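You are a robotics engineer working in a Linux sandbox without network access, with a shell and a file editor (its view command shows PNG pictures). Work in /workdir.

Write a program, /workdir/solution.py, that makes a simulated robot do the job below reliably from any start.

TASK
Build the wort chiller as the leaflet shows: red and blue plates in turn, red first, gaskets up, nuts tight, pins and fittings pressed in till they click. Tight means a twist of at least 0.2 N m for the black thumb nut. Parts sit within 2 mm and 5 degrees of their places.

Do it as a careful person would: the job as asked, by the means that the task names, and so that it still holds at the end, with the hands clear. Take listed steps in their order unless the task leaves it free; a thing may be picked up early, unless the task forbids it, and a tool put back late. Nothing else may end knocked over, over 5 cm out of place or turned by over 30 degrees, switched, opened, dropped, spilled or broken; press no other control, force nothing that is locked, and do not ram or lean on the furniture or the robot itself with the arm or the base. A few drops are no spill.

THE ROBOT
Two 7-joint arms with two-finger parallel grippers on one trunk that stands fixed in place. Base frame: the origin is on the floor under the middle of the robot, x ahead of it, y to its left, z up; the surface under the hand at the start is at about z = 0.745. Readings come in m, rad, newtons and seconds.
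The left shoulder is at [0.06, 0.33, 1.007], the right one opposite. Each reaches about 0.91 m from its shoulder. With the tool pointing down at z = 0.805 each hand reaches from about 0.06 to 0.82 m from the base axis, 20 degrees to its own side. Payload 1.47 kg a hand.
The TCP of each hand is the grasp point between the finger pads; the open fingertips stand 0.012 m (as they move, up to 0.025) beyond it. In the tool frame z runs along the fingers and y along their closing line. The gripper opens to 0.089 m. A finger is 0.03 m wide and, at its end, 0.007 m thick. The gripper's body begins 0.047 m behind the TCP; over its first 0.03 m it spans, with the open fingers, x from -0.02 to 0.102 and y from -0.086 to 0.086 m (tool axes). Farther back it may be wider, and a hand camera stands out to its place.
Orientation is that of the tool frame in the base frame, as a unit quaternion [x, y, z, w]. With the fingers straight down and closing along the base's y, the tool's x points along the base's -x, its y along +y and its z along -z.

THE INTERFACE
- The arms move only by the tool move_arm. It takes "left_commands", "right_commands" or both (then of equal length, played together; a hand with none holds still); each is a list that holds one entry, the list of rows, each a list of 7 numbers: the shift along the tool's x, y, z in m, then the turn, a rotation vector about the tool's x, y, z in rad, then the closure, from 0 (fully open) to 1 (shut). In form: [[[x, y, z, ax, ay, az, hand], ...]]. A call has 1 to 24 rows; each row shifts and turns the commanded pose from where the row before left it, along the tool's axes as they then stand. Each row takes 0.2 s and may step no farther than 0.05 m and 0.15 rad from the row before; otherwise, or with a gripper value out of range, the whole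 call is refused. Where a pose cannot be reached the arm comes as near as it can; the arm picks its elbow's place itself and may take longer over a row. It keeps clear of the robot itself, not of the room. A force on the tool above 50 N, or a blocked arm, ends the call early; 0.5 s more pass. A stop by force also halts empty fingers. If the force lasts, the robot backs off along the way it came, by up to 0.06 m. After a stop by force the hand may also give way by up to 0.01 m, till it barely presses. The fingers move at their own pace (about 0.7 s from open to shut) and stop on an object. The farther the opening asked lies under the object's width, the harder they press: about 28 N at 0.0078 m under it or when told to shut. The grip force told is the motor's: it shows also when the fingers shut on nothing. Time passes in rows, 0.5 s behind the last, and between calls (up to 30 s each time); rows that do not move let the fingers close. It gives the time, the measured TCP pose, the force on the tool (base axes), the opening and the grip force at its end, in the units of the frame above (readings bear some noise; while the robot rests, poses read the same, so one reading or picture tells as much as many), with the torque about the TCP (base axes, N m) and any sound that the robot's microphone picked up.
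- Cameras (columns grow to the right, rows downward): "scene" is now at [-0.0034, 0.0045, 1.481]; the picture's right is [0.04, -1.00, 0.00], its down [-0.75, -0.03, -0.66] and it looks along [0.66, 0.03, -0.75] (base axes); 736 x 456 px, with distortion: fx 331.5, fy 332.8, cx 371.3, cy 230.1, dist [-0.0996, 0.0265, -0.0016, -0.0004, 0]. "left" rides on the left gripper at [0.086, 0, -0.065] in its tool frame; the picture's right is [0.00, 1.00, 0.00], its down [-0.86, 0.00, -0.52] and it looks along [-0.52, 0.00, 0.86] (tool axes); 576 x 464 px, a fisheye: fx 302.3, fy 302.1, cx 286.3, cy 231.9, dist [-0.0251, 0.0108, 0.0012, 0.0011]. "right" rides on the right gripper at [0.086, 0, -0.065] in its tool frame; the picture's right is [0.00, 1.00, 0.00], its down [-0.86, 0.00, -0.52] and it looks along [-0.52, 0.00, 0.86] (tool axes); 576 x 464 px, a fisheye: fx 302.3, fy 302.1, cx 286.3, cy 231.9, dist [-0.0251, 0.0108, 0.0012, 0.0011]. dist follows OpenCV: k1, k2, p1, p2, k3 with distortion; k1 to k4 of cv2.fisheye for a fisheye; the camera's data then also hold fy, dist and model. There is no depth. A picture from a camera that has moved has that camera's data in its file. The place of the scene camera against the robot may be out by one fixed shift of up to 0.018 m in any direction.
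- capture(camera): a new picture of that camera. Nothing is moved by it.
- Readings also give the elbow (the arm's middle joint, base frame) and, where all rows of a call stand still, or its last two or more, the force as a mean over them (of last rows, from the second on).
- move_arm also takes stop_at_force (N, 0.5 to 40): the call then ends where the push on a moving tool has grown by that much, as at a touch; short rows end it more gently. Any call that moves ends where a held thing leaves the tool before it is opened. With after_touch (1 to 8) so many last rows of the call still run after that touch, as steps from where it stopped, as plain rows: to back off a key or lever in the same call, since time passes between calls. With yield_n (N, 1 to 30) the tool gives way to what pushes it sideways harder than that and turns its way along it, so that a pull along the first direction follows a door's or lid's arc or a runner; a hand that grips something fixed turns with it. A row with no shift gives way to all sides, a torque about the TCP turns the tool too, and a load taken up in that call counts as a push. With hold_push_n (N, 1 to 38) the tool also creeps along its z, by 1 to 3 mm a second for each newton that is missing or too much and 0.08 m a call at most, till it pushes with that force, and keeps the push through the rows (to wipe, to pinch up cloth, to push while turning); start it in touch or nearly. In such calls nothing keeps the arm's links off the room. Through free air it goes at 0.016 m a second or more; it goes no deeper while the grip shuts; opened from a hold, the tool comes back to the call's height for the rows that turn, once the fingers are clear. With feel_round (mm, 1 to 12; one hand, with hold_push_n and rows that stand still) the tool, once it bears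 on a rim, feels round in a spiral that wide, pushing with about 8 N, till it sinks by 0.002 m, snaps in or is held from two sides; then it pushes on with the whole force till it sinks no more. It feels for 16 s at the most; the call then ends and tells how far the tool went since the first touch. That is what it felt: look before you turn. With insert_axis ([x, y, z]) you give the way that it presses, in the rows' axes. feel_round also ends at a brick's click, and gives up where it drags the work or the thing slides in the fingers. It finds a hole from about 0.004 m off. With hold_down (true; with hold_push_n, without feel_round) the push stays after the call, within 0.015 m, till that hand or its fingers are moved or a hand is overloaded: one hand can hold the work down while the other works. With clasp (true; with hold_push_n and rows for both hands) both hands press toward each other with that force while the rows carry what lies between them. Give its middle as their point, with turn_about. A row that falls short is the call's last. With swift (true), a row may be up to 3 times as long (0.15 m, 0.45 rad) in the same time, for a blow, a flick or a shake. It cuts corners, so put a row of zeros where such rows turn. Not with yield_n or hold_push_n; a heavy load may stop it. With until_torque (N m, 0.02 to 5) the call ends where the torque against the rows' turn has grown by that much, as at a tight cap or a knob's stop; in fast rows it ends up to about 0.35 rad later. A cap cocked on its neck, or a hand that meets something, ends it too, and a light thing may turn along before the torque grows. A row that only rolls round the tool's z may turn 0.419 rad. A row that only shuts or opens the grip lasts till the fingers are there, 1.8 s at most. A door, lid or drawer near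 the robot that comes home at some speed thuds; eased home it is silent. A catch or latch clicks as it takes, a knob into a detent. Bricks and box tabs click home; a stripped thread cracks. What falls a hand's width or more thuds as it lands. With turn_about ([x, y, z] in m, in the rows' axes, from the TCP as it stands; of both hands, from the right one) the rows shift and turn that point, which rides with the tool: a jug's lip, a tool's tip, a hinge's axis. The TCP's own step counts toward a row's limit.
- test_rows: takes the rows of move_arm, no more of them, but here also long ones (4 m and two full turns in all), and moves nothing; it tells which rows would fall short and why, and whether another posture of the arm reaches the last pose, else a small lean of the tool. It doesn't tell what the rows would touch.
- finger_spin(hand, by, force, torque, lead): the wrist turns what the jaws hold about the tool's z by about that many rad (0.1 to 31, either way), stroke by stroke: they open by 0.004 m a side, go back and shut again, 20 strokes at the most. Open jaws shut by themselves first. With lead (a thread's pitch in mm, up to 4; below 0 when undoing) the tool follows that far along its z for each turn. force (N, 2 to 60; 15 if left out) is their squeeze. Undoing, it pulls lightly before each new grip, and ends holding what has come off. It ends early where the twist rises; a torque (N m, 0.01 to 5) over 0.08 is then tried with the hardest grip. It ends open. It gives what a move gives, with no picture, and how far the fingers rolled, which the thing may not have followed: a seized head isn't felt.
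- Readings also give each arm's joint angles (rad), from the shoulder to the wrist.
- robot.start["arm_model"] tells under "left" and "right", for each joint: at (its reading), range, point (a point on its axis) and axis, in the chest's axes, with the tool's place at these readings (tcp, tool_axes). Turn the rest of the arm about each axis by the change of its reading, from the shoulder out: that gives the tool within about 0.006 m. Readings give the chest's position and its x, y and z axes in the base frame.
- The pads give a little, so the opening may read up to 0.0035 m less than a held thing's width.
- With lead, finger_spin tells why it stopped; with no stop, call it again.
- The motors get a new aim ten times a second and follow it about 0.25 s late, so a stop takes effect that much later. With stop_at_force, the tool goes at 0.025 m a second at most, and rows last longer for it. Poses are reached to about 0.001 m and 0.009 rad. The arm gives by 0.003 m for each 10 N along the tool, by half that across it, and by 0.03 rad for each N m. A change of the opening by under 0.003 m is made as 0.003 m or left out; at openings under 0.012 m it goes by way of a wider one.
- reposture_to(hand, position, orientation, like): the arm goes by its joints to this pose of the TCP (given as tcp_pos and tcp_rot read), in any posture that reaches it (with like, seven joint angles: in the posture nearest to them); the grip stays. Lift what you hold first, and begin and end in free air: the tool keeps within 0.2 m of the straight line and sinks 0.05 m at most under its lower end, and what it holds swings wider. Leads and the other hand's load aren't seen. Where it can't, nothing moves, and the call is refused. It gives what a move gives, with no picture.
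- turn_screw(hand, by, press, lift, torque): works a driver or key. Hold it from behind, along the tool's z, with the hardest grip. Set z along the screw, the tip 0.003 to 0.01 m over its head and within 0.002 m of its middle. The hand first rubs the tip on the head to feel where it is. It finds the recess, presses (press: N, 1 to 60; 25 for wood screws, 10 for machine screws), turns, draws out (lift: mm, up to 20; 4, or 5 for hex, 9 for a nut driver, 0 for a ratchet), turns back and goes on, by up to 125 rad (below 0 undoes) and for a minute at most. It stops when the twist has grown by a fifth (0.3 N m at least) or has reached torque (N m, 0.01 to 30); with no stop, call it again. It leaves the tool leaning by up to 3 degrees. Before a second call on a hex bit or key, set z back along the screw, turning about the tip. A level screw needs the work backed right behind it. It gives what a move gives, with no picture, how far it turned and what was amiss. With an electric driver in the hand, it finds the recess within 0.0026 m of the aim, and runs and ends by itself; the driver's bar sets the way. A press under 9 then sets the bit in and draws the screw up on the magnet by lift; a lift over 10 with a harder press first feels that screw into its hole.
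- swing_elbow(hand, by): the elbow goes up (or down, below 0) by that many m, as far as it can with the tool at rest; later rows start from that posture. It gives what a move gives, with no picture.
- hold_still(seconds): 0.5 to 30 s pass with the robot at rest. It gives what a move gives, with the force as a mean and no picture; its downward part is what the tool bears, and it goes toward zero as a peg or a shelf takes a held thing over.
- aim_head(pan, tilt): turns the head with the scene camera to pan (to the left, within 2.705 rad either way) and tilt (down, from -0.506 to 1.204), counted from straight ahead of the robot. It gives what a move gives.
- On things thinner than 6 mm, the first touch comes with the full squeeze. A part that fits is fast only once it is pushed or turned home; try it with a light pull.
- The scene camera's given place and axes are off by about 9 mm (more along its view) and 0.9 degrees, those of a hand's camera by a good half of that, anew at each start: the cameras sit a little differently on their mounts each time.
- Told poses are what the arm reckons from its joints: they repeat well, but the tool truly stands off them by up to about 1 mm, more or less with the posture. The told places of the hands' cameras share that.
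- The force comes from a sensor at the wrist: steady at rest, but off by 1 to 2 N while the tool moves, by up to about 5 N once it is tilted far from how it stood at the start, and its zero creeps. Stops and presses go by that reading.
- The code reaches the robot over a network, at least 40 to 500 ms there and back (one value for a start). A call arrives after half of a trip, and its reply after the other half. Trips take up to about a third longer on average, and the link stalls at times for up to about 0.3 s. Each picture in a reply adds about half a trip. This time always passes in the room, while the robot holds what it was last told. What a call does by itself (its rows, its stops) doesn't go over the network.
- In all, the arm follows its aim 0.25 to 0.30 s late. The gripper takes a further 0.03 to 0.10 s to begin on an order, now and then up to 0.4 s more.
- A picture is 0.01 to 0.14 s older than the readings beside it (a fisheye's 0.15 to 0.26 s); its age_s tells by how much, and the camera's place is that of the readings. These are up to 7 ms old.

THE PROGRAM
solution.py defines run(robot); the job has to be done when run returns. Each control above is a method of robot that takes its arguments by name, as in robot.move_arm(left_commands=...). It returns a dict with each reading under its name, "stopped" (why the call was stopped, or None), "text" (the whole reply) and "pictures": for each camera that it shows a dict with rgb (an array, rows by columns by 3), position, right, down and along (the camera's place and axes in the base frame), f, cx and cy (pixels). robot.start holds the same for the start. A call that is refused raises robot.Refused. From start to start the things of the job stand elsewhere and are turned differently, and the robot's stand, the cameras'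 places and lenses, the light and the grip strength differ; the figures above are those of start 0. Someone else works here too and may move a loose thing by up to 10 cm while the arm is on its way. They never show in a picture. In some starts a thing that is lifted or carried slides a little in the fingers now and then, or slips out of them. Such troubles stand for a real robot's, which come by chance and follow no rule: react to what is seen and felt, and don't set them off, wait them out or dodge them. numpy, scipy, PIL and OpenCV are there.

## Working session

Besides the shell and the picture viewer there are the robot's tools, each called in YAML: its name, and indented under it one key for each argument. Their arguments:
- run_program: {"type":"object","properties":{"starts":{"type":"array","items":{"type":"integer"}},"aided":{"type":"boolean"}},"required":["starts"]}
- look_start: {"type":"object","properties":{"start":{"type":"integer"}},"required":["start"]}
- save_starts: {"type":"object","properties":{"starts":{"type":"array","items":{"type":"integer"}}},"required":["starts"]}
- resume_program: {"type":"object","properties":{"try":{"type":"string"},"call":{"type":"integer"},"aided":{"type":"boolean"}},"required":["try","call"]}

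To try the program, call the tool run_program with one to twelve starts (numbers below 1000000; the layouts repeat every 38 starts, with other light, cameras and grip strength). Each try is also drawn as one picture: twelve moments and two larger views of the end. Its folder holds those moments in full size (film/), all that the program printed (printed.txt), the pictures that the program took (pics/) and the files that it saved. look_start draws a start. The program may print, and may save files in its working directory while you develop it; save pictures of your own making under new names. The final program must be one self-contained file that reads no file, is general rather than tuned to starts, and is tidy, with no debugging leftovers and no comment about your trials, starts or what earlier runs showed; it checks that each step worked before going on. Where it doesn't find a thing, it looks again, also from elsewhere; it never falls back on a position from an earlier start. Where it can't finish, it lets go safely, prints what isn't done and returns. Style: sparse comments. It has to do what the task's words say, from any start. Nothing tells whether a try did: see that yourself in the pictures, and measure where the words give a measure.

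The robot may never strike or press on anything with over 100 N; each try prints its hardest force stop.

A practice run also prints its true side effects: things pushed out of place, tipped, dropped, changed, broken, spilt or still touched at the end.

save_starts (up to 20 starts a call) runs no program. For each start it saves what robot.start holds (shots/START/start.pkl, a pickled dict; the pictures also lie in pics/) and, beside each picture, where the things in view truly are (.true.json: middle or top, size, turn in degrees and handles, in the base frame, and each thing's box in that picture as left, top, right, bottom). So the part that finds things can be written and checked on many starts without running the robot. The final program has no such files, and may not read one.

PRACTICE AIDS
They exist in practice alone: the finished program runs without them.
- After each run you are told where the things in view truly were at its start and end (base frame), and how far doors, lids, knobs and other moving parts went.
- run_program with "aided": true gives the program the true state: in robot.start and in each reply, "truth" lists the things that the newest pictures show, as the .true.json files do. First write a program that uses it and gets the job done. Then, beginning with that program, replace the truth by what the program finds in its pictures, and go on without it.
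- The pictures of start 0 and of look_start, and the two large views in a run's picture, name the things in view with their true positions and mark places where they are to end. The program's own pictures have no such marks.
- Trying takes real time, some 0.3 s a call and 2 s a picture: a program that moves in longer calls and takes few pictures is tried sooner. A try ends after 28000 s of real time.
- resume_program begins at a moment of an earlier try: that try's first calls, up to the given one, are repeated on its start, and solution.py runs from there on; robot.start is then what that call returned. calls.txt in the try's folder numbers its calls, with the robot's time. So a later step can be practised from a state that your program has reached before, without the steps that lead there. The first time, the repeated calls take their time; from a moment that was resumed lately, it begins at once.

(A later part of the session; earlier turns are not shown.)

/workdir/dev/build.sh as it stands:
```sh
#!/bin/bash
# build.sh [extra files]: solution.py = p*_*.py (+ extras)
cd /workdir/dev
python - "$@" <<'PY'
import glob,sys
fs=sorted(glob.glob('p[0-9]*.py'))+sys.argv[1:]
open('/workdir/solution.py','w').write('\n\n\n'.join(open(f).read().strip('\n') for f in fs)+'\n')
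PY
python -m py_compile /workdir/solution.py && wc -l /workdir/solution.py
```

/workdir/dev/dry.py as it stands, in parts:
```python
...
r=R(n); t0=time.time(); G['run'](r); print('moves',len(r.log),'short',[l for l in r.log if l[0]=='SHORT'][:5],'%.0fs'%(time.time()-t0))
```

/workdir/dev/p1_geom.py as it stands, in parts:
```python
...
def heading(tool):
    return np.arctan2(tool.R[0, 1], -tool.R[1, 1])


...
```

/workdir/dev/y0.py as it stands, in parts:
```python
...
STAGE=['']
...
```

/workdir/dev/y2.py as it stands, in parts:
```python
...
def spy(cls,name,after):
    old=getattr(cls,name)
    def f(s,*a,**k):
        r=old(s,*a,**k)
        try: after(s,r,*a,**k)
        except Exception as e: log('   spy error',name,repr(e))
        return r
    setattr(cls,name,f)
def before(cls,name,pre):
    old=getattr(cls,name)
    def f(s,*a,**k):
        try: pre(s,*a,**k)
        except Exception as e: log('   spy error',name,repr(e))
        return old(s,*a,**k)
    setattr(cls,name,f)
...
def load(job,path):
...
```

```bash
cd /workdir/dev; for f in y0.py y2.py y3.py y6.py y7.py z_skip.py lg.sh sv.py ed.py dv.py dry.py fake.py t34.py t12.py; do echo "#### $f"; cat $f; done
```

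```text
#### y0.py
import pickle, time, traceback
np.set_printoptions(precision=4, suppress=True, linewidth=200)
SHOTS=[]
import builtins
def log(*a,**k):
    with open('log.txt','a') as f: builtins.print(*a,file=f)
_view=Arm.view
def _v(s,reply):
    v=_view(s,reply); d=dict(v.data); d.pop('rgb')
    d.update(png=cv2.imencode('.png',v.data['rgb'])[1],tcp=v.tool.p,gap=v.gap,side=s.side,n=getattr(s.robot,'n',0),mount=(s.mount.p,s.mount.R),truth=reply.get('truth'),name=STAGE[0])
    v.shot=len(SHOTS); SHOTS.append(d)
    with open('shots.pkl','ab') as f: pickle.dump(d,f)
    return v
Arm.view=_v
STAGE=['']
class Log:
    def __init__(s,r): s.r=r; s.start=r.start; s.Refused=r.Refused; s.n=0; s.t=0
    def __getattr__(s,name):
        def f(**k):
            t0=time.time()
            try: r=getattr(s.r,name)(**k)
            except s.Refused as e: log('   REFUSED',name,e); raise
            s.n+=1; s.t=r.get('time_s',s.t); open('times.txt','a').write('%d %s real %.1f sim %.1f %s\n'%(s.n,name,time.time()-t0,s.t,STAGE[0]))
            extra=[l for l in r['text'].split('\n') if l.strip() and not l.startswith(('left_','right_','time_s','chest','head pan')) and 'joints allow' not in l and not l.startswith('stops so far')]
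            if name!='capture' and (extra or r.get('stopped')): log('   #%d'%s.n,name,'>>',' | '.join(extra).replace('the force on the tool changed by as much as was asked; the commanded pose now lies on the row\'s line, as far along as the tool got','FORCE')[:300])
            return r
        return f
#### y2.py
_fit=fit
def fit(views, parts, others, sigma, reaches=(7, 4, 2.5), frame=None):
    a=parts[0].pose; g=_fit(views,parts,others,sigma,reaches,frame); b=parts[0].pose
    if not QUIET[0]: log('   fit %s%s v%s q%.2f p%s d%s dyaw%.1f tilt%.1f'%(parts[0].kind,'+'*(len(parts)>1),[getattr(v,'shot',-1) for v in views],g,b.p,((b.p-a.p)*1e3).round(1),np.degrees(wrap(b.yaw-a.yaw)),np.degrees(b.tilt)))
    return g
QUIET=[False]
def spy(cls,name,after):
    old=getattr(cls,name)
    def f(s,*a,**k):
        r=old(s,*a,**k)
        try: after(s,r,*a,**k)
        except Exception as e: log('   spy error',name,repr(e))
        return r
    setattr(cls,name,f)
def before(cls,name,pre):
    old=getattr(cls,name)
    def f(s,*a,**k):
        try: pre(s,*a,**k)
        except Exception as e: log('   spy error',name,repr(e))
        return old(s,*a,**k)
    setattr(cls,name,f)
def quiet(cls,name):
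    old=getattr(cls,name)
    def f(s,*a,**k):
        q=QUIET[0]; QUIET[0]=True
        try: return old(s,*a,**k)
        finally: QUIET[0]=q
    setattr(cls,name,f)
for _n in ('sweep','recheck','search'): quiet(Store,_n)
_pin_down=pin_down
def pin_down(views,starts,known):
    r=_pin_down(views,starts,known); log('     cand %s sup %.0f q%.2f mid %s tilt %.0f'%(r[2].kind,r[0],r[1],r[2].middle.round(3),np.degrees(r[2].pose.tilt))); return r
before(Store,'search',lambda s,around,seat=None: log('   search',np.round(around,3),s.lacking(),'shot',len(SHOTS),'call',s.robot.n))
before(Store,'sweep_again',lambda s,t: log('   sweep_again',t,s.lacking(),'shot',len(SHOTS),'call',s.robot.n))
spy(Store,'enter',lambda s,r,p: log('   enter',p.kind,p.pose.p,'yaw',round(np.degrees(p.pose.yaw)),'tilt',round(np.degrees(p.pose.tilt)),'stray'*p.stray) if STAGE[0]!='0 finding the parts' or p.stray else 0)
spy(Store,'confirm',lambda s,r,v,p: r or log('   LOST',p.kind,p.pose.p,[x.shot for x in v]))
def _style(h): return 'lean %.0f cant %.0f p%s'%(np.degrees(np.arctan2(np.hypot(h.R[0,2],h.R[1,2]),-h.R[2,2])),np.degrees(np.arcsin(h.R[2,1])),(h.p*1e3).round(0))
before(Hands,'pick',lambda s,arm,part,hold,seat=None: log('   pick',arm.side,part.kind,part.pose.p,_style(hold),'seat' if seat else 'SHIFT'))
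spy(Hands,'plan',lambda s,r,*a: r or log('   no plan'))
spy(Hands,'shift',lambda s,r,p: log('   shift',p.kind,r))
spy(Hands,'drag',lambda s,r,p: log('   drag',p.kind,r))
spy(Hands,'set_down',lambda s,r,a: log('   set down at',r))
spy(Arm,'lower',lambda s,r,d,f,**k: log('   lower %g: left %s F%s gap %.1f'%(f,'%.1f'%((s.load.pose.p[2]-JOB[0].base.pose.p[2]-SEAT[0])*1e3) if s.load else s.pose.p,s.force,s.gap*1e3)))
before(Arm,'read',lambda s,reply,aim=None: setattr(s,'twist',float(np.array(reply[s.side+'_moment'])[2])))
spy(Arm,'roll',lambda s,r,by,gap,*a,**k: log('   roll %.2f: q7 %.2f p%s F%s tw %.2f gap %.1f'%(by,s.q[6],s.pose.p,s.force,s.twist,s.gap*1e3)) if gap==0 else 0)
spy(Hands,'take',lambda s,r,arm,*a: log('   take',r,'gap %.1f F%s'%(arm.gap*1e3,arm.force)))
before(Hands,'fetch',lambda s,kind,seat: SEAT.__setitem__(0,seat.p[2]))
def traced(cls,name,show):
    old=getattr(cls,name)
    def f(s,*a,**k):
        arm=s if isinstance(s,Arm) else a[0]; out=[]; rd=arm.read
        def read(*x,**y):
            r=rd(*x,**y); out.append(show(arm,*a)); return r
        arm.read=read
        try: return old(s,*a,**k)
        finally: del arm.read; log('   %s:'%name,' '.join(out))
    setattr(cls,name,f)
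traced(Arm,'press',lambda a,*x: '%.1f(%.0f,%.0f,%.1f)%s'%((a.pose.p[2]-.745)*1e3,*a.force,'*'*a.clicked))
spy(Job,'tighten',lambda s,r,c: log('   tightened',c,r,'t %.0f'%s.robot.t))
quiet(Job,'measure_load')
spy(Job,'measure_load',lambda s,r,a,v: log('   load: slide',((a.first_hold.inv()@a.hold).p*1e3).round(1),'tilt %.1f'%np.degrees((a.first_hold.inv()@a.hold).tilt)))
before(Job,'release',lambda s,arm,seat,rise: log('   release: off %s F%s'%(((arm.load.pose.p-s.base.pose(seat.p))*1e3).round(1),arm.force)))
def _trouble(s,t): log('   TROUBLE',repr(t),'at',s.active and s.active.pose.p,'call',s.robot.n); print(STAGE[0],'|',t)
before(Job,'recover',_trouble)
JOB=[None]; SEAT=[0]
def save(job,k):
    d=dict(k=k,desk=job.desk,loose=job.loose,built=job.built,fixed=job.fixed,active=job.active and job.active.side,arms={a.side:(a.mount,a.closure,a.load,a.hold,a.width,a.seat) for a in job.arms})
    class P(pickle.Pickler):
        def persistent_id(s,o):
            if isinstance(o,Pose): return ('pose',pickle.dumps((o.p,o.R)))
            if isinstance(o,Part): return ('part',pickle.dumps((o.kind,o.pose.p,o.pose.R,o.level,o.stray)))
    with open('state_%d.pkl'%k,'wb') as f: P(f).dump(d)
def load(job,path):
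    class U(pickle.Unpickler):
        def persistent_load(s,i):
            a=pickle.loads(i[1])
            if i[0]=='pose': return Pose(*a)
            p=Part(a[0],Pose(*a[1:3])); p.level,p.stray=a[3:]; return p
    d=U(open(path,'rb')).load()
    job.desk,job.loose,job.built,job.fixed=d['desk'],d['loose'],d['built'],d['fixed']; job.arms=[a for a in job.arms if a.side in d['arms']]
    for a in job.arms: a.mount,a.closure,a.load,a.hold,a.width,a.seat=d['arms'][a.side]
    job.active=next((a for a in job.arms if a.side==d['active']),None)
    return d['k']
#### y3.py
LAST=22
SKIP=()
def run(robot):
    robot=Log(robot); job=JOB[0]=Job(robot); steps=list(job.steps())
    for k in range(LAST):
        name,step=steps[k]; STAGE[0]='%d %s'%(k,name); log('==',STAGE[0],'call',robot.n,'t %.0f'%robot.t)
        if k in SKIP: continue
        try: job.attempt(step)
        except Exception as e: log(traceback.format_exc()); print(STAGE[0],'STOP',repr(e)); break
        save(job,k+1)
    else: print('ALL DONE t %.0f'%robot.t)
    job.withdraw(job.loaded or job.active or job.arms[0])
#### y6.py
# own drops in the real sequence: the fingers are opened for a moment
INJECT={}
_getattr=Log.__getattr__
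def _ga(s,name):
    f=_getattr(s,name)
    def g(**k):
        job=JOB[0]; arm=job and job.loaded; step=int(STAGE[0].split()[0]) if STAGE[0][:1].isdigit() else -1
        if not hasattr(Log,'rng'): Log.rng=np.random.default_rng(int(s.start['pictures']['scene']['rgb'].sum()%100000))
        how=INJECT.get(step)
        if arm and how is not None and arm.seat and (name=='reposture_to' and how<=1 or name=='move_arm' and how>1 and k.get('stop_at_force')):
            del INJECT[step]
            if name=='reposture_to':
                end=Pose(k['position'],Rotation.from_quat(k['orientation']).as_matrix()); q=arm.q+how*(np.array(k['like'])-arm.q); t=arm.kin.forward(q)[0]
                if how>0.02: f(hand=arm.side,position=t.p.tolist(),orientation=Rotation.from_matrix(t.R).as_quat().tolist(),like=q.tolist())
            m=_getattr(s,'move_arm'); m(**{arm.side+'_commands':[[[0]*6+[1-(arm.width+0.005)/FULL_GAP]]]}); log('   DROP',arm.load.kind,'f %.2f'%how,'call',s.n)
            return m(**{arm.side+'_commands':[[[0]*6+[1]]]})
        return f(**k)
    return g
Log.__getattr__=_ga
_run=run
def run(robot):
    rng=np.random.default_rng(int(robot.start['pictures']['scene']['rgb'].sum()%100000))
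    for k in WHERE(rng): INJECT[int(k)]=float(rng.choice([0,rng.uniform(.1,.9),rng.uniform(.1,.9),rng.uniform(.5,.9),1,2]))
    log('inject',INJECT); _run(robot)
WHERE=lambda rng: [rng.choice([1,2]),*rng.choice(range(3,11),4,replace=False),11]
#### y7.py
# rescue practice: own drops of small parts with nothing built
def run(robot):
    robot=Log(robot); job=JOB[0]=Job(robot); steps=list(job.steps())
    rng=np.random.default_rng(int(abs(robot.start['left_tcp_pos'][0])*1e4+abs(robot.start['right_tcp_pos'][1])*1e4+robot.start['pictures']['scene']['rgb'].sum()%1000))
    STAGE[0]='0 finding the parts'; job.attempt(steps[0][1]); save(job,1); N=[100]
    def drop(kind,seat,lean):
        N[0]+=1; STAGE[0]='drop %d %s'%(N[0],kind); log('==',STAGE[0],'call',robot.n,'t %.0f'%robot.t); state=[0]
        def step():
            arm,_=job.fetch(kind,seat)
            if state[0]==0:
                goal=job.viewpoint(arm,seat,0.04); a=arm.aim
                for _ in range(50):
                    f=rng.uniform(0.1,0.75); p=a.p+f*(goal.p-a.p); g=job.aloft(arm,Pose((*p[:2],0.8),pointing(arm.bearing(p),lean) if lean else a.R))
                    if job.roomy(arm,g): break
                job.travel(arm,g)
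                if lean:
                    for d in (0.08,0.06,0.04,0.02,0):
                        if job.clearance(g.raised(-d)(job.bulk(arm)))>0.008 and arm.posture(g.raised(-d)) is not None: break
                    arm.move(g.raised(-d))
                state[0]=1; log('   DROP at',arm.load.middle,'lean',lean,'call',robot.n)
                arm.send([[0]*6+[1-(arm.width+0.006)/FULL_GAP]]); arm.grip(0)
                raise Hopeless('did not drop')
            job.travel(arm,job.viewpoint(arm,seat,0.06)); job.sight(arm); part=arm.load
            log('   RESCUED',kind,'call',robot.n,'tilt %.0f'%np.degrees(part.pose.tilt)); print(STAGE[0],'rescued')
            job.search(job.set_down(arm))
        try: job.attempt(step)
        except Exception as e:
            log(traceback.format_exc()); print(STAGE[0],'STOP',repr(e))
            for a in job.arms:
                if a.load: job.withdraw(a)
            STOCK[kind]=len(job.known(kind))
        for p in job.loose: p.stray=p.stray and p.tilted
        for p in [p for p in job.loose if p.stray]: job.forget(p); job.fixed.append(Part('junk',p.pose,p.shape)); STOCK[p.kind]-=1
        save(job,N[0])
    F,Nt=flat(PORT_X,PORT_Y,.068),flat(STUD_X,STUD_Y,.073)
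    for a in PLAN(F,Nt): drop(*a)
PLAN=lambda F,Nt: [('red fitting',F,1.0),('nut',Nt,1.2),('blue fitting',F,1.0),('thermometer',flat(0,0,.096),0),('nut',Nt,0.8),('pin',flat(PIN_X,0,.012),1.0)]
#### z_skip.py
SKIP=(16,)
#### lg.sh
#!/bin/bash
# lg.sh RUN 'from' 'to' : compact log
sed -n "/$2/,/${3:-ZZZZ}/p" /workdir/runs/$1/log.txt | grep -v "fit \|cand \|REFUSED\|no plan" | sed 's/ (the readings.*//; s/; the commanded.*//; s/stopped in row/stop/; s/ (left hand)//; s/ (right hand)//; s/move_arm >> //; s/  */ /g' | cut -c1-150
#### sv.py
# sv.py RUN i j k ... : shots side by side
from dv import *
S=shots(sys.argv[1]); idx=list(map(int,sys.argv[2:])); ims=[cv2.putText(S[i]['rgb'][:,40:-40].copy(),str(i),(5,25),0,.8,(255,255,0),2) for i in idx]
while len(ims)%3 and len(ims)>3: ims.append(0*ims[0])
cv2.imwrite('/workdir/pics/m.png',np.vstack([np.hstack(ims[i:i+3]) for i in range(0,len(ims),3)])[...,::-1])
#### ed.py
def sub(f,a,b):
    s=open(f).read(); assert s.count(a)==1,(f,a,s.count(a)); open(f,'w').write(s.replace(a,b))
def redo(f,name,text):
    """replace method/function `name` in file f"""
    import re
    s=open(f).read(); m=re.search(r'^( *)def %s\('%name,s,re.M); ind=len(m.group(1))
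    n=re.search(r'\n+(?= {0,%d}\S)'%ind,s[m.end():]); end=m.end()+n.start() if n else len(s.rstrip('\n'))
    open(f,'w').write(s[:m.start()]+text.strip('\n')+s[end:])
#### dv.py
import pickle, sys, time, json, glob
for _f in sorted(glob.glob('/workdir/dev/p[0-9]*.py')): exec(compile(open(_f).read(),_f,'exec'))
from mont import mont
np.set_printoptions(precision=3, suppress=True, linewidth=160)
NOM=Pose((0.0863,0,-0.0648),np.array([[0,1,0],[-0.8557,0,-0.5175],[-0.5175,0,0.8557]]).T/1.0)
u,_,vt=np.linalg.svd(NOM.R); NOM.R=u@vt
def draw(view, traces, scale=2, gamma=0.8):
    im=cv2.resize((255*(view.data['rgb']/255.)**gamma).astype(np.uint8),None,fx=scale,fy=scale,interpolation=cv2.INTER_CUBIC)
    for t in traces:
        if not len(t): continue
        for u,g in zip(view.project(t.part.pose(t.local)),t.agreement()):
            x,y=np.round((u+0.5)*scale-1).astype(int)
            im[y:y+2,x:x+2]=(0,255,0) if g else (255,0,255)
    return im
def truth(s):
    d={}
    for c in ['scene','left','right']:
        for t in json.load(open(f'/workdir/shots/{s%38}/pics/000_{c}.true.json'))['things']: d[(t['name'],tuple(t['centre']))]=t
    K={'chiller base':'base','red chiller plate':'red plate','blue chiller plate':'blue plate','chiller cover plate':'cover','brass guide pin':'pin','black thumb nut':'nut'}
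    return [Part(K[t['name']],flat(*t['centre'][:2],t['foot_top_z'][0],np.radians(t['yaw']))) for t in d.values()]
def oldview(c,mount=NOM):
    return View(c,Pose(c['tcp'],told_pose(c).R@NOM.R.T),mount,c['gap'])
from scipy.spatial import cKDTree
def regress(fn, x0, pairs, others, free, prior=1.0, reaches=(4,3,2.5,2.5), bias=True):
    """fit shape parameters (mm) together with the freedoms; fn(params, view) -> shape"""
    x=np.array(x0,float); b=0.
    for reach in reaches:
        for v,p in pairs: p.shape=fn(x,v)
        if free: refine(pairs,others,free,[reach])
        n=len(x)+1; N=n+6*len(free); rows=[]
        for v,p in pairs:
            t=Trace(v,p,others,2.0)
            if len(t)<6: continue
            t.measure(reach); r,g=t.residual(); eye=p.pose.inv()(v.pose.p); step=max(2.0*norm(p.pose.p-v.pose.p)/v.focal[0],0.8*MM)
            pts=lambda sh: np.vstack([s.edges(eye,step)[0] for s in sh if s.traced])
            A=pts(p.shape); idx=cKDTree(A).query(t.local)[1]; J=np.zeros((len(t),N))
            for k in range(len(x)):
                B=pts(fn(x+1e-7*np.eye(len(x))[k],v))
                if len(B)!=len(A): B=2*A-pts(fn(x-1e-7*np.eye(len(x))[k],v))
                J[:,k]=(((B-A)[idx]/1e-7)@p.pose.R.T*g).sum(1)
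            J[:,len(x)]=-1*bias
            for k,f in enumerate(free):
                j=f.jacobian(t,g)
                if j is not None: J[:,n+6*k:n+6*k+6]=j
            rows.append((J,r,t.weight))
        J,r,w0=(np.concatenate(a) for a in zip(*rows))
        P=np.r_[[1/prior**2]*len(x),10,np.concatenate([f.sigma**-2 for f in free]+[[]])]; X=np.r_[x-x0,0,np.concatenate([f.x for f in free]+[[]])]
        d=np.zeros(N)
        for it in range(5):
            w=0.5*w0/(1+((r+J@d)/(0.2*reach))**2); H=J.T@(J*w[:,None])+np.diag(P); d=-np.linalg.solve(H,J.T@(w*r)+P*X)
        x=x+d[:len(x)]; b=d[len(x)]
        for k,f in enumerate(free): f.x=f.x+d[n+6*k:n+6*k+6]; f.apply()
    for v,p in pairs: p.shape=fn(x,v)
    print('params',x,'sd',np.sqrt(np.diag(np.linalg.inv(H)))[:len(x)],'bias %.2f med %.2f n %d'%(b,np.median(abs(r+J@d)[w0>.3]),len(r)))
    return x
def start(s): return pickle.load(open(f'/workdir/shots/{s}/start.pkl','rb'))
def start_views(s):
    st=start(s); out=[View(st['pictures']['scene'])]
    for c in ('left','right'):
        d=st['pictures'][c]; out.append(View(d,Pose(st[c+'_tcp_pos'],told_pose(d).R@NOMINAL_MOUNT.R.T),NOMINAL_MOUNT,st[c+'_finger_gap']))
    return out
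def shots(run):
    out=[]
    with open(glob.glob(f'/workdir/runs/*{run}*/shots.pkl')[-1] if '/' not in run else run,'rb') as f:
        while True:
            try: d=pickle.load(f)
            except EOFError: break
            d['rgb']=cv2.imdecode(d['png'],1); out.append(d)
    return out
def view_of(d,mount=None): 
    v=View(d,Pose(d['tcp'],told_pose(d).R@NOMINAL_MOUNT.R.T),mount or Pose(*d['mount']),d['gap']); v.side=d['side']; return v
def survey14(s):
    CAL=pickle.load(open('/workdir/dev/cal14.pkl','rb'))
    return [view_of(d,Pose(*CAL[s,d['side']])) for d in shots(f'014_start{s}')[2:]], (flat(0.8,0.01,0.745) if s!=49 else flat(.573,-.562,0.745,-PI/4))
def crop(v,parts,others,half=50,scale=3,at=None):
    ts=[Trace(v,p,others,2.5) for p in parts]; im=draw(v,ts,scale); u=(v.project(at if at is not None else parts[0].pose((0,0,.015)))*scale).astype(int); h=half*scale
    im=np.pad(im,((h,h),(h,h),(0,0))); u=np.clip(u,0,np.array(im.shape[1::-1])-2*h); return im[u[1]:u[1]+2*h,u[0]:u[0]+2*h]
#### dry.py
# dry run of solution.py: perfect kinematic robot, fits stubbed
import sys, os
n=int(sys.argv[1])
import t12, fake
from t12 import *
r0,J0=layout(n)
os.makedirs('/tmp/dry',exist_ok=True); os.chdir('/tmp/dry'); os.system('rm -f /tmp/dry/*')
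G={'__name__':'solution'}; exec(compile(open('/workdir/solution.py').read(),'solution.py','exec'),G)
P=lambda p: G['Pose'](p.p,p.R)
def survey(s):
    s.desk=G["Part"]("table",P(J0.table)); s.arms=[a for a in s.arms if a.side in [b.side for b in J0.arms]]
    for p in J0.things:
        if p.kind!='rest': s.enter(G['Part'](p.kind,P(p.pose)))
    for a in s.arms: s.park(a)
G['Store'].survey=survey; G['_fit']=lambda *a: 1.
if 'LAST' in G: G['LAST']=int(sys.argv[2]) if len(sys.argv)>2 else G['LAST']
TAKE=[]
G['before'](G['Hands'],'take',lambda s,arm,part,hold: TAKE.__setitem__(slice(None),[part]))
class R(Fake):
    turned=0
    def move_arm(s,**k):
        side='left' if 'left_commands' in k else 'right'; job=G['JOB'][0]; arm=next(a for a in job.arms if a.side==side); rows=k[side+'_commands'][0]; stop=None; text=''
        assert 1<=len(rows)<=24
        for r in rows: assert norm(np.array(r[:3]))<=.05 and (norm(np.array(r[3:6]))<=.15 or (not any(r[:5]) and abs(r[5])<=.419)) and 0<=r[6]<=1,r
        if arm.load and k.get('stop_at_force'):
            left=arm.load.pose.p[2]-job.base.pose.p[2]-G['SEAT'][0]; d=sum(np.array(r[:3]) for r in rows)
            if -(arm.pose.R@d)[2]>left>-.001 and norm((arm.load.pose.p-job.base.pose.p)[:2])<.1: k[side+'_commands']=[[[*(d*left/norm(d)),0,0,0,rows[0][6]]]]; stop='force'; text='heard: snap'
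        if k.get('until_torque'):
            s.turned+=1
            if s.turned%3==0 or s.turned>12: stop='torque'; k[side+'_commands']=[rows[:2]]
        r=Fake.move_arm(s,**k)
        if rows[-1][6]==1:
            tip=Pose(r[side+'_tcp_pos'],Rotation.from_quat(r[side+'_tcp_rot']).as_matrix())((0,0,.018)); near=arm.load or min((p for p in job.loose+job.built+TAKE if p.kind.split()[-1] in G['GRIPS']),key=lambda p:norm(p.pose((0,0,G['grip_of'](p)[2]))-tip))
            if arm.load or norm(near.pose.p-tip)<.05: s.state[side+'_finger_gap']=r[side+'_finger_gap']=G['grip_of'](near)[0]
        r[side+'_moment']=[0,0,.7*(len(rows)==3 and rows[0][5]==.15)]; r['stopped']=stop; r['text']=text; return r
r=R(n); t0=time.time(); G['run'](r); print('moves',len(r.log),'short',[l for l in r.log if l[0]=='SHORT'][:5],'%.0fs'%(time.time()-t0))
#### fake.py
# kinematics-only stand-in for the robot
from dv import *
class Fake:
    class Refused(Exception): pass
    def __init__(s,n):
        s.start=start(n); s.state=dict(s.start); s.kin={k:Kinematics(s.start['arm_model'][k],np.array(s.start['chest position'])) for k in ('left','right')}; s.log=[]
    def put(s,side,pose,q):
        s.state.update({side+'_tcp_pos':pose.p,side+'_tcp_rot':Rotation.from_matrix(pose.R).as_quat(),side+'_joint angles':q,'text':'','stopped':None}); return dict(s.state)
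    def reposture_to(s,hand,position,orientation,like):
        s.log.append(('jump',hand,np.round(position,3))); return s.put(hand,Pose(position,Rotation.from_quat(orientation).as_matrix()),np.array(like))
    def move_arm(s,**k):
        side='left' if 'left_commands' in k else 'right'; P=Pose(s.state[side+'_tcp_pos'],Rotation.from_quat(s.state[side+'_tcp_rot']).as_matrix()); q=np.array(s.state[side+'_joint angles'])
        for r in k[side+'_commands'][0]:
            P=P@Pose(r[:3],exp_rot(r[3:6])); q2=s.kin[side].solve(P,q,q[2])
            if q2 is None: s.log.append(('SHORT',side,P.p.round(3)))
            else: q=q2
        s.state[side+'_finger_gap']=FULL_GAP*(1-r[6]); s.log.append(('move',side,P.p.round(3))); return s.put(side,P,q)
    def hold_still(s,seconds): return dict(s.state)
    def capture(s,camera): return dict(s.state)
#### t34.py
from fake import *
from drops import cases, loadst
import drops
from multiprocessing import Pool
def conv(p):
    q=Part(p.kind,Pose(p.pose.p,p.pose.R))
    if p.kind in LOOKS and p.kind!='table': q.level=TABLE_Z+LOOKS[p.kind][0]*MM
    return q
def job_of(run,st):
    J=Job(Fake(int(run)%38)); J.desk=Part('table',Pose(st['table'].p,st['table'].R)); J.loose,J.built,J.fixed=([conv(p) for p in st[k]] for k in ('loose','built','fixed'))
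    J.arms=[a for a in J.arms if a.side in st['arms']]; J.active=J.arms[0]; return J
SEATS={'pin':flat(PIN_X,0,.012),'nut':flat(STUD_X,STUD_Y,.073),'fitting':flat(PORT_X,PORT_Y,.068),'thermometer':flat(0,0,.096),'cover':flat(0,0,.06)}
def work(run):
    out=[]; extra=[]
    for c in cases([run]):
        t0=time.time(); kind=c['kind']; J=job_of(c['run'],c['st']); J.fixed+=[Part('old',p.pose,p.shape) for p in extra]
        views=[View(v.data,Pose(v.tool.p,v.tool.R),Pose(v.mount.p,v.mount.R),v.gap) for v in c['views']]; J.look_at=lambda p: views
        n=len(J.known(kind)); J.lacking=lambda: [kind]*(len(J.known(kind))<=n); before=list(J.loose); J.search(c['place']); t1=time.time()
        new=[p for p in J.loose if p not in before and p.kind==kind]; line='%s/%d'%(c['run'],c['N']%100); gone=[p.kind for p in before if p not in J.loose]
        if not new: line+=' NONE'
        for p in new[:1]:
            extra.append(p); line+=' t%.0f z%.0f'%(np.degrees(p.pose.tilt),(p.middle[2]-.745)*1e3)
            seat=SEATS.get(family(kind)) or flat(0,0,BASE_H+PLATE_H*sum('plate' in b.kind for b in J.built))
            if J.seated(kind,seat,.003): line+=' SEATED'; continue
            log=[]; J.pick=lambda arm,part,hold,seat=None: log.append('%s rel%.0f abs%.0f'%(arm.side[0],np.degrees(np.arctan2(hold.R[2,0],-hold.R[2,2])),np.degrees(np.arcsin((part.pose@hold).R[2,0]))))
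            way=J.plan([p],seat)
            if way: J.pick(*way); line+=' direct '+log[0]
            elif J.shift(p): line+=' shift '+log[0]
            else:
                J.search=lambda a: log.append('%s'%((a-p.middle)*1e3).round()[:2]); J.travel=lambda *a: None
                for a in J.arms: a.move=a.grip=lambda *x,**k: True
                line+=' drag '+log[0] if J.drag(p) else ' STUCK'
        out.append((kind,line+(' gone%d'%len(gone) if gone else '')+' %.0f+%.0fs'%(t1-t0,time.time()-t1)))
    return out
if __name__=='__main__':
    cv2.setNumThreads(1)
    R=sum(Pool(2).map(work,sorted(glob.glob('/workdir/runs/020_*')),1),[])
    for k in 'pin nut fitting thermo plate cover'.split(): print(k,' | '.join(r[1] for r in R if k in r[0]))
#### t12.py
# offline plan check on all layouts (true poses; holder from pins; fittings from start pictures)
from fake import *
import os
def layout(n):
    r=Fake(n); J=Job(r); J.desk=Part('table',flat(0.8,0.01,0.745) if n!=11 else flat(.573,-.562,0.745,-PI/4))
    T=truth(n); pins=[t for t in T if t.kind=='pin']
    for t in T: J.enter(t)
    pins.sort(key=lambda p:-J.table.inv()(p.pose.p)[1]); d=pins[1].pose.p-pins[0].pose.p
    H=flat(*pins[1].pose.p[:2],.745,np.arctan2(d[1],d[0])); J.enter(Part('holder',H)); J.enter(Part('thermometer',H@SOCKETS['thermometer'][0]))
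    if os.path.exists('fit38.pkl'): F=pickle.load(open('fit38.pkl','rb'))
    else: F={}
    if n not in F:
        V=start_views(n)[1:]; F[n]=[]
        for kind in ('red fitting','blue fitting'):
            c=[p for a,p in candidates(V[:1],kind,J.table@flat(-.17,.35,0),(.13,.17),12) if J.vacant(p) and all(q.distance(p.pose([[0,0,.017]]))[0]>0.012 for q in J.things)][:2]
            F[n]+=[(kind,p.pose.p) for p in c]
        pickle.dump(F,open('fit38.pkl','wb'))
    for kind,p in F[n]: J.enter(Part(kind,flat(*p)))
    if n==11: J.arms=J.arms[1:]
    return r,J
if __name__=='__main__':
  for n in map(int,sys.argv[1].split(',')) if len(sys.argv)>1 else range(38):
    r,J=layout(n); t0=time.time(); out=[]; slow=0; J.active=J.arms[0]
    C=BASE_H+8*PLATE_H
    seq=[('pin',flat(k*PIN_X,0,.012)) for k in (1,-1)]+[(('red plate','blue plate')[l%2],flat(0,0,BASE_H+l*PLATE_H)) for l in range(8)]+[('cover',flat(0,0,C))]
    seq+=[('nut',flat(i*STUD_X,j*STUD_Y,STUD_TOP-.016)) for i,j in CORNERS]+[(('red' if i==j else 'blue')+' fitting',flat(i*PORT_X,j*PORT_Y,C+.008)) for i,j in CORNERS]+[('thermometer',flat(0,0,C+.036))]
    for kind,seat in seq:
        t1=time.time(); way=J.plan([p for p in J.loose if p.kind==kind],seat); slow=max(slow,time.time()-t1)
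        if not way: out.append('FAIL:'+kind); continue
        arm,part,hold,turned=way; cant=np.arcsin(-hold.R[2,1]); lean=np.arcsin(hold.R[2,0]); cost=J.takes(arm,part,[hold])[0]; tip=hold(UP*fingertip(grip_of(part)[0]))
        tag='%s%s%d'%(kind.split()[-1][:2],arm.side[0].upper(),round(np.degrees(lean)))+'/%.0f'%cost+'*'*int(abs(cant)>.01)+('x%.0fz%.0f'%(abs(tip[0])*1e3,(tip[2]-.014*abs(np.sin(lean))+abs(cant)*.026)*1e3) if 'plate' in kind else '')
        if abs(lean)>.3 or cost>2.5 or abs(cant)>.01 or ('plate' in kind and not tag.endswith('x0z-6')): out.append(tag)
        J.loose.remove(part); part.pose=J.base.pose@turned; J.built.append(part); J.active=arm
        if kind in ROUND and kind!='nut' and not J.poke(part,[part.pose(UP*part.top)],.004)[0]: out.append('NOPOKE')
    for i,j in CORNERS:
        a,R,l=J.stance(J.base.pose((i*STUD_X,j*STUD_Y,.068))); l and out.append('T%s%.0f'%(a.side[0].upper(),np.degrees(l))); J.active=a
    print(n,' '.join(out),'%.0f/%.0fs'%(slow,time.time()-t0),flush=True)
```

```bash
cd /workdir/dev; ls /workdir/runs | tail -12; grep -n "no free way" /workdir/runs/02[12]*/log.txt | cut -c1-200 | head -20; ./lg.sh 022_start22 'drop 106' | head -40
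```

```text
020_start218
020_start225
020_start232
020_start239
021_start12
021_start13
021_start16
021_start19
022_start22
022_start23
022_start24
022_start26
/workdir/runs/021_start12/log.txt:333:   TROUBLE Trouble('the left arm has no free way') at [0.7147 0.4738 0.8736] call 588
/workdir/runs/021_start12/log.txt:339:   TROUBLE Trouble('the left arm has no free way back') at [0.7143 0.474  0.8775] call 593
/workdir/runs/021_start12/log.txt:366:   TROUBLE Trouble('the left arm has no free way') at [0.718  0.4735 0.8716] call 616
/workdir/runs/021_start12/log.txt:374:   TROUBLE Trouble('the left arm has no free way') at [0.7153 0.4724 0.874 ] call 622
/workdir/runs/021_start12/log.txt:382:   TROUBLE Trouble('the left arm has no free way') at [0.7133 0.4726 0.8754] call 628
/workdir/runs/021_start12/log.txt:414:   TROUBLE Trouble('the left arm has no free way') at [0.7122 0.4742 0.8769] call 653
/workdir/runs/021_start12/log.txt:428:<run_path>.Hopeless: the left arm has no free way
/workdir/runs/022_start22/log.txt:614:   TROUBLE Trouble('the left arm has no free way') at [0.3893 0.33   1.0066] call 1090
/workdir/runs/022_start22/log.txt:615:   TROUBLE Trouble('the left arm has no free way') at [0.3897 0.3298 1.0067] call 1092
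/workdir/runs/022_start22/log.txt:616:   TROUBLE Trouble('the left arm has no free way') at [0.3897 0.3298 1.0066] call 1094
/workdir/runs/022_start22/log.txt:617:   TROUBLE Trouble('the left arm has no free way') at [0.3897 0.3298 1.0066] call 1096
/workdir/runs/022_start22/log.txt:618:   TROUBLE Trouble('the left arm has no free way') at [0.3897 0.3298 1.0066] call 1098
/workdir/runs/022_start22/log.txt:625:<run_path>.Hopeless: the left arm has no free way
/workdir/runs/022_start26/log.txt:1780:   TROUBLE Trouble('the left arm has no free way') at [0.3895 0.3305 1.0068] call 2521
/workdir/runs/022_start26/log.txt:1781:   TROUBLE Trouble('the left arm has no free way') at [0.3897 0.3305 1.0067] call 2523
/workdir/runs/022_start26/log.txt:1782:   TROUBLE Trouble('the left arm has no free way') at [0.3897 0.3305 1.0067] call 2525
/workdir/runs/022_start26/log.txt:1783:   TROUBLE Trouble('the left arm has no free way') at [0.3897 0.3305 1.0067] call 2527
/workdir/runs/022_start26/log.txt:1784:   TROUBLE Trouble('the left arm has no free way') at [0.3897 0.3305 1.0067] call 2529
/workdir/runs/022_start26/log.txt:1791:<run_path>.Hopeless: the left arm has no free way
== drop 106 pin call 970 t 1819
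 pick left pin [0.6516 0.2736 0.7517] lean 0 cant 0 p[ 0. 0. 56.] seat
 take True gap 7.7 F[-0.4 0. -0.5]
 DROP at [0.6688 0.2259 0.8336] lean 1.0 call 985
 TROUBLE Lost('the pin slipped out of the hand') at [0.6456 0.2296 0.8488] call 987
 search [0.669 0.226 0.834] ['pin', 'nut'] shot 223 call 990
 sweep_again 0 ['pin', 'nut'] shot 226 call 1002
 search [0.652 0.274 0.78 ] ['pin', 'nut'] shot 236 call 1038
 search [0.68 0.222 0.773] ['pin', 'nut'] shot 239 call 1048
 search [ 0.508 -0.467 0.756] ['pin', 'nut'] shot 242 call 1057
 search [0.654 0.108 0.758] ['pin', 'nut'] shot 245 call 1068
 search [0.724 0.521 0.765] ['pin', 'nut'] shot 248 call 1078
 search [0.825 0.527 0.756] ['pin', 'nut'] shot 248 call 1078
 pick left pin [0.6541 0.2185 0.7516] lean 0 cant 0 p[ 0. 0. 56.] seat
 take True gap 7.7 F[-0.1 -0.1 -0.7]
 TROUBLE Trouble('the left arm has no free way') at [0.3893 0.33 1.0066] call 1090
 TROUBLE Trouble('the left arm has no free way') at [0.3897 0.3298 1.0067] call 1092
 TROUBLE Trouble('the left arm has no free way') at [0.3897 0.3298 1.0066] call 1094
 TROUBLE Trouble('the left arm has no free way') at [0.3897 0.3298 1.0066] call 1096
 TROUBLE Trouble('the left arm has no free way') at [0.3897 0.3298 1.0066] call 1098
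Traceback (most recent call last):
 File "solution.py", line 1988, in drop
 try: job.attempt(step)
 ~~~~~~~~~~~^^^^^^
 File "solution.py", line 1804, in attempt
 raise Hopeless(str(trouble))
<run_path>.Hopeless: the left arm has no free way

 #1104 stop 1: FORCE
 set down at [0.6537 0.2192 0.7517]
```

```bash
cd /workdir/dev; grep -c REFUSED /workdir/runs/021*/log.txt; grep REFUSED /workdir/runs/021*/log.txt | cut -c1-330 | head -12; grep -B3 -A3 "slipped" /workdir/runs/022*/log.txt | grep -i "0.33\|refused" | head
```

```text
/workdir/runs/021_start12/log.txt:0
/workdir/runs/021_start13/log.txt:0
/workdir/runs/021_start16/log.txt:0
/workdir/runs/021_start19/log.txt:0
/workdir/runs/022_start22/log.txt-   REFUSED reposture_to it found no way there; nothing moved
/workdir/runs/022_start22/log.txt-   REFUSED reposture_to it found no way there; nothing moved
/workdir/runs/022_start22/log.txt-   REFUSED reposture_to it found no way there; nothing moved
/workdir/runs/022_start22/log.txt-   REFUSED reposture_to it found no way there; nothing moved
/workdir/runs/022_start22/log.txt-   REFUSED reposture_to it found no way there; nothing moved
/workdir/runs/022_start22/log.txt-   REFUSED reposture_to it found no way there; nothing moved
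/workdir/runs/022_start22/log.txt-   REFUSED reposture_to it found no way there; nothing moved
/workdir/runs/022_start22/log.txt:   TROUBLE Lost('the nut slipped out of the hand') at [0.3897 0.33   1.007 ] call 869
/workdir/runs/022_start22/log.txt-   search [0.395 0.33  0.978] ['nut'] shot 196 call 872
/workdir/runs/022_start23/log.txt-   REFUSED reposture_to it found no way there; nothing moved
```

```bash
cd /workdir/dev; cat > /tmp/cnt.py <<'E'
before(Bench,'park',lambda s,arm: arm.load and print('PARK with',arm.load.kind,STAGE[0]))
E
./build.sh y0.py y2.py y3.py /tmp/cnt.py; (for n in 0 1 2 3 4 5 6 7 8 9 10 11 12 13 14 15 16 17 18; do echo -n "$n "; timeout 200 python dry.py $n 2>&1 | tr '\n' ' '; echo; done) > /tmp/dry1.txt 2>&1; cat /tmp/dry1.txt | cut -c1-250
```

```text
1977 /workdir/solution.py
0 ALL DONE t 0 moves 387 short [] 17s 
1 ALL DONE t 0 moves 387 short [] 15s 
2 ALL DONE t 0 moves 387 short [] 14s 
3 ALL DONE t 0 moves 387 short [] 13s 
4 ALL DONE t 0 moves 391 short [('SHORT', 'left', array([ 0.661, -0.072,  0.912]))] 14s 
5 ALL DONE t 0 moves 387 short [] 13s 
6 ALL DONE t 0 moves 387 short [] 13s 
7 ALL DONE t 0 moves 389 short [] 11s 
8 ALL DONE t 0 moves 387 short [] 12s 
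9 ALL DONE t 0 moves 387 short [] 14s 
10 ALL DONE t 0 moves 387 short [] 12s 
11 10 plate 8 | the blue plate met something over the base 10 plate 8 | the blue plate met something over the base 10 plate 8 | the blue plate met something over the base 10 plate 8 | the blue plate met something over the base 10 plate 8 | the blue p
12 ALL DONE t 0 moves 387 short [] 13s 
13 ALL DONE t 0 moves 387 short [] 11s 
14 ALL DONE t 0 moves 393 short [('SHORT', 'left', array([ 0.676, -0.06 ,  0.912])), ('SHORT', 'right', array([0.668, 0.042, 0.872])), ('SHORT', 'right', array([0.668, 0.042, 0.872])), ('SHORT', 'right', array([0.668, 0.042, 0.872])), ('SHORT', 'righ
15 ALL DONE t 0 moves 387 short [] 14s 
16 ALL DONE t 0 moves 389 short [] 12s 
17 ALL DONE t 0 moves 387 short [] 13s 
18 ALL DONE t 0 moves 400 short [('SHORT', 'left', array([0.768, 0.365, 0.88 ])), ('SHORT', 'left', array([0.768, 0.365, 0.88 ])), ('SHORT', 'left', array([0.768, 0.365, 0.88 ])), ('SHORT', 'left', array([0.768, 0.365, 0.88 ])), ('SHORT', 'left', arr
```

```bash
cd /workdir/dev; python dry.py 11 >/dev/null 2>&1; sed -n '/== 10 plate 8/,$p' /tmp/dry/log.txt | head -20 | cut -c1-200
```

```text
== 10 plate 8 call 244 t 0
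   pick right blue plate [ 0.856 -0.215  0.76 ] lean 30 cant 0 p[-55.   0.  20.] seat
   fit blue plate v[43] q1.00 p[ 0.856 -0.215  0.76 ] d[0. 0. 0.] dyaw0.0 tilt0.0
   fit blue plate v[44] q1.00 p[ 0.856 -0.215  0.76 ] d[0. 0. 0.] dyaw0.0 tilt0.0
   take True gap 52.0 F[0. 0. 0.]
   load: slide [ 0. -0.  0.] tilt 0.0
   fit base v[45] q1.00 p[ 0.488 -0.484  0.745] d[0. 0. 0.] dyaw0.0 tilt0.0
   fit pin v[45] q1.00 p[ 0.479  -0.5484  0.757 ] d[0. 0. 0.] dyaw0.0 tilt0.0
   fit pin v[45] q1.00 p[ 0.497  -0.4196  0.757 ] d[0. 0. 0.] dyaw0.0 tilt0.0
   #260 move_arm >> heard: snap
   TROUBLE Trouble('the blue plate met something over the base') at [ 0.4914 -0.4601  0.8508] call 260
   load: slide [ 0. -0.  0.] tilt 0.0
   fit base v[46] q1.00 p[ 0.488 -0.484  0.745] d[0. 0. 0.] dyaw0.0 tilt0.0
   fit pin v[46] q1.00 p[ 0.479  -0.5484  0.757 ] d[0. 0. 0.] dyaw0.0 tilt0.0
   fit pin v[46] q1.00 p[ 0.497  -0.4196  0.757 ] d[0. 0. 0.] dyaw0.0 tilt0.0
   #266 move_arm >> heard: snap
   TROUBLE Trouble('the blue plate met something over the base') at [ 0.4914 -0.4601  0.8508] call 266
   load: slide [ 0. -0.  0.] tilt 0.0
   fit base v[47] q1.00 p[ 0.488 -0.484  0.745] d[0. 0. 0.] dyaw0.0 tilt0.0
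   fit pin v[47] q1.00 p[ 0.479  -0.5484  0.757 ] d[0. 0. 0.] dyaw0.0 tilt0.0
```

```bash
cd /workdir/dev; cat > /tmp/cnt.py <<'E'
spy(Job,'viewpoint',lambda s,r,arm,seat,h: STAGE[0].startswith('10') and print('vp',h,r.p,heading(r),arm.aim.p,heading(arm.aim),arm.q.round(2)))
E
./build.sh y0.py y2.py y3.py /tmp/cnt.py; python dry.py 11 2>&1 | head -8
```

```text
1977 /workdir/solution.py
vp 0.055499999999999994 [ 0.489  -0.4769  0.8763] -1.710422666954443 [ 0.817  -0.176   0.8823] -0.7853981633974482 [ 0.32  1.12  0.    0.67 -0.51  1.15  1.28]
vp 0.019500000000000003 [ 0.4923 -0.4531  0.8403] -1.710422666954443 [ 0.489  -0.4769  0.8763] -1.710422666954443 [-0.12  0.09 -0.    2.26 -0.68  0.92  2.05]
10 plate 8 | the blue plate met something over the base
vp 0.055499999999999994 [ 0.489  -0.4769  0.8763] -1.710422666954443 [ 0.4914 -0.4601  0.8823] -1.7104226669544427 [-0.08  0.09 -0.    2.25 -0.66  0.96  2.06]
vp 0.019500000000000003 [ 0.4923 -0.4531  0.8403] -1.710422666954443 [ 0.489  -0.4769  0.8763] -1.710422666954443 [-0.12  0.09 -0.    2.26 -0.68  0.92  2.05]
10 plate 8 | the blue plate met something over the base
vp 0.055499999999999994 [ 0.489  -0.4769  0.8763] -1.710422666954443 [ 0.4914 -0.4601  0.8823] -1.7104226669544431 [-0.08  0.09 -0.    2.25 -0.66  0.96  2.06]
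vp 0.019500000000000003 [ 0.4923 -0.4531  0.8403] -1.710422666954443 [ 0.489  -0.4769  0.8763] -1.710422666954443 [-0.12  0.09 -0.    2.26 -0.68  0.92  2.05]
```

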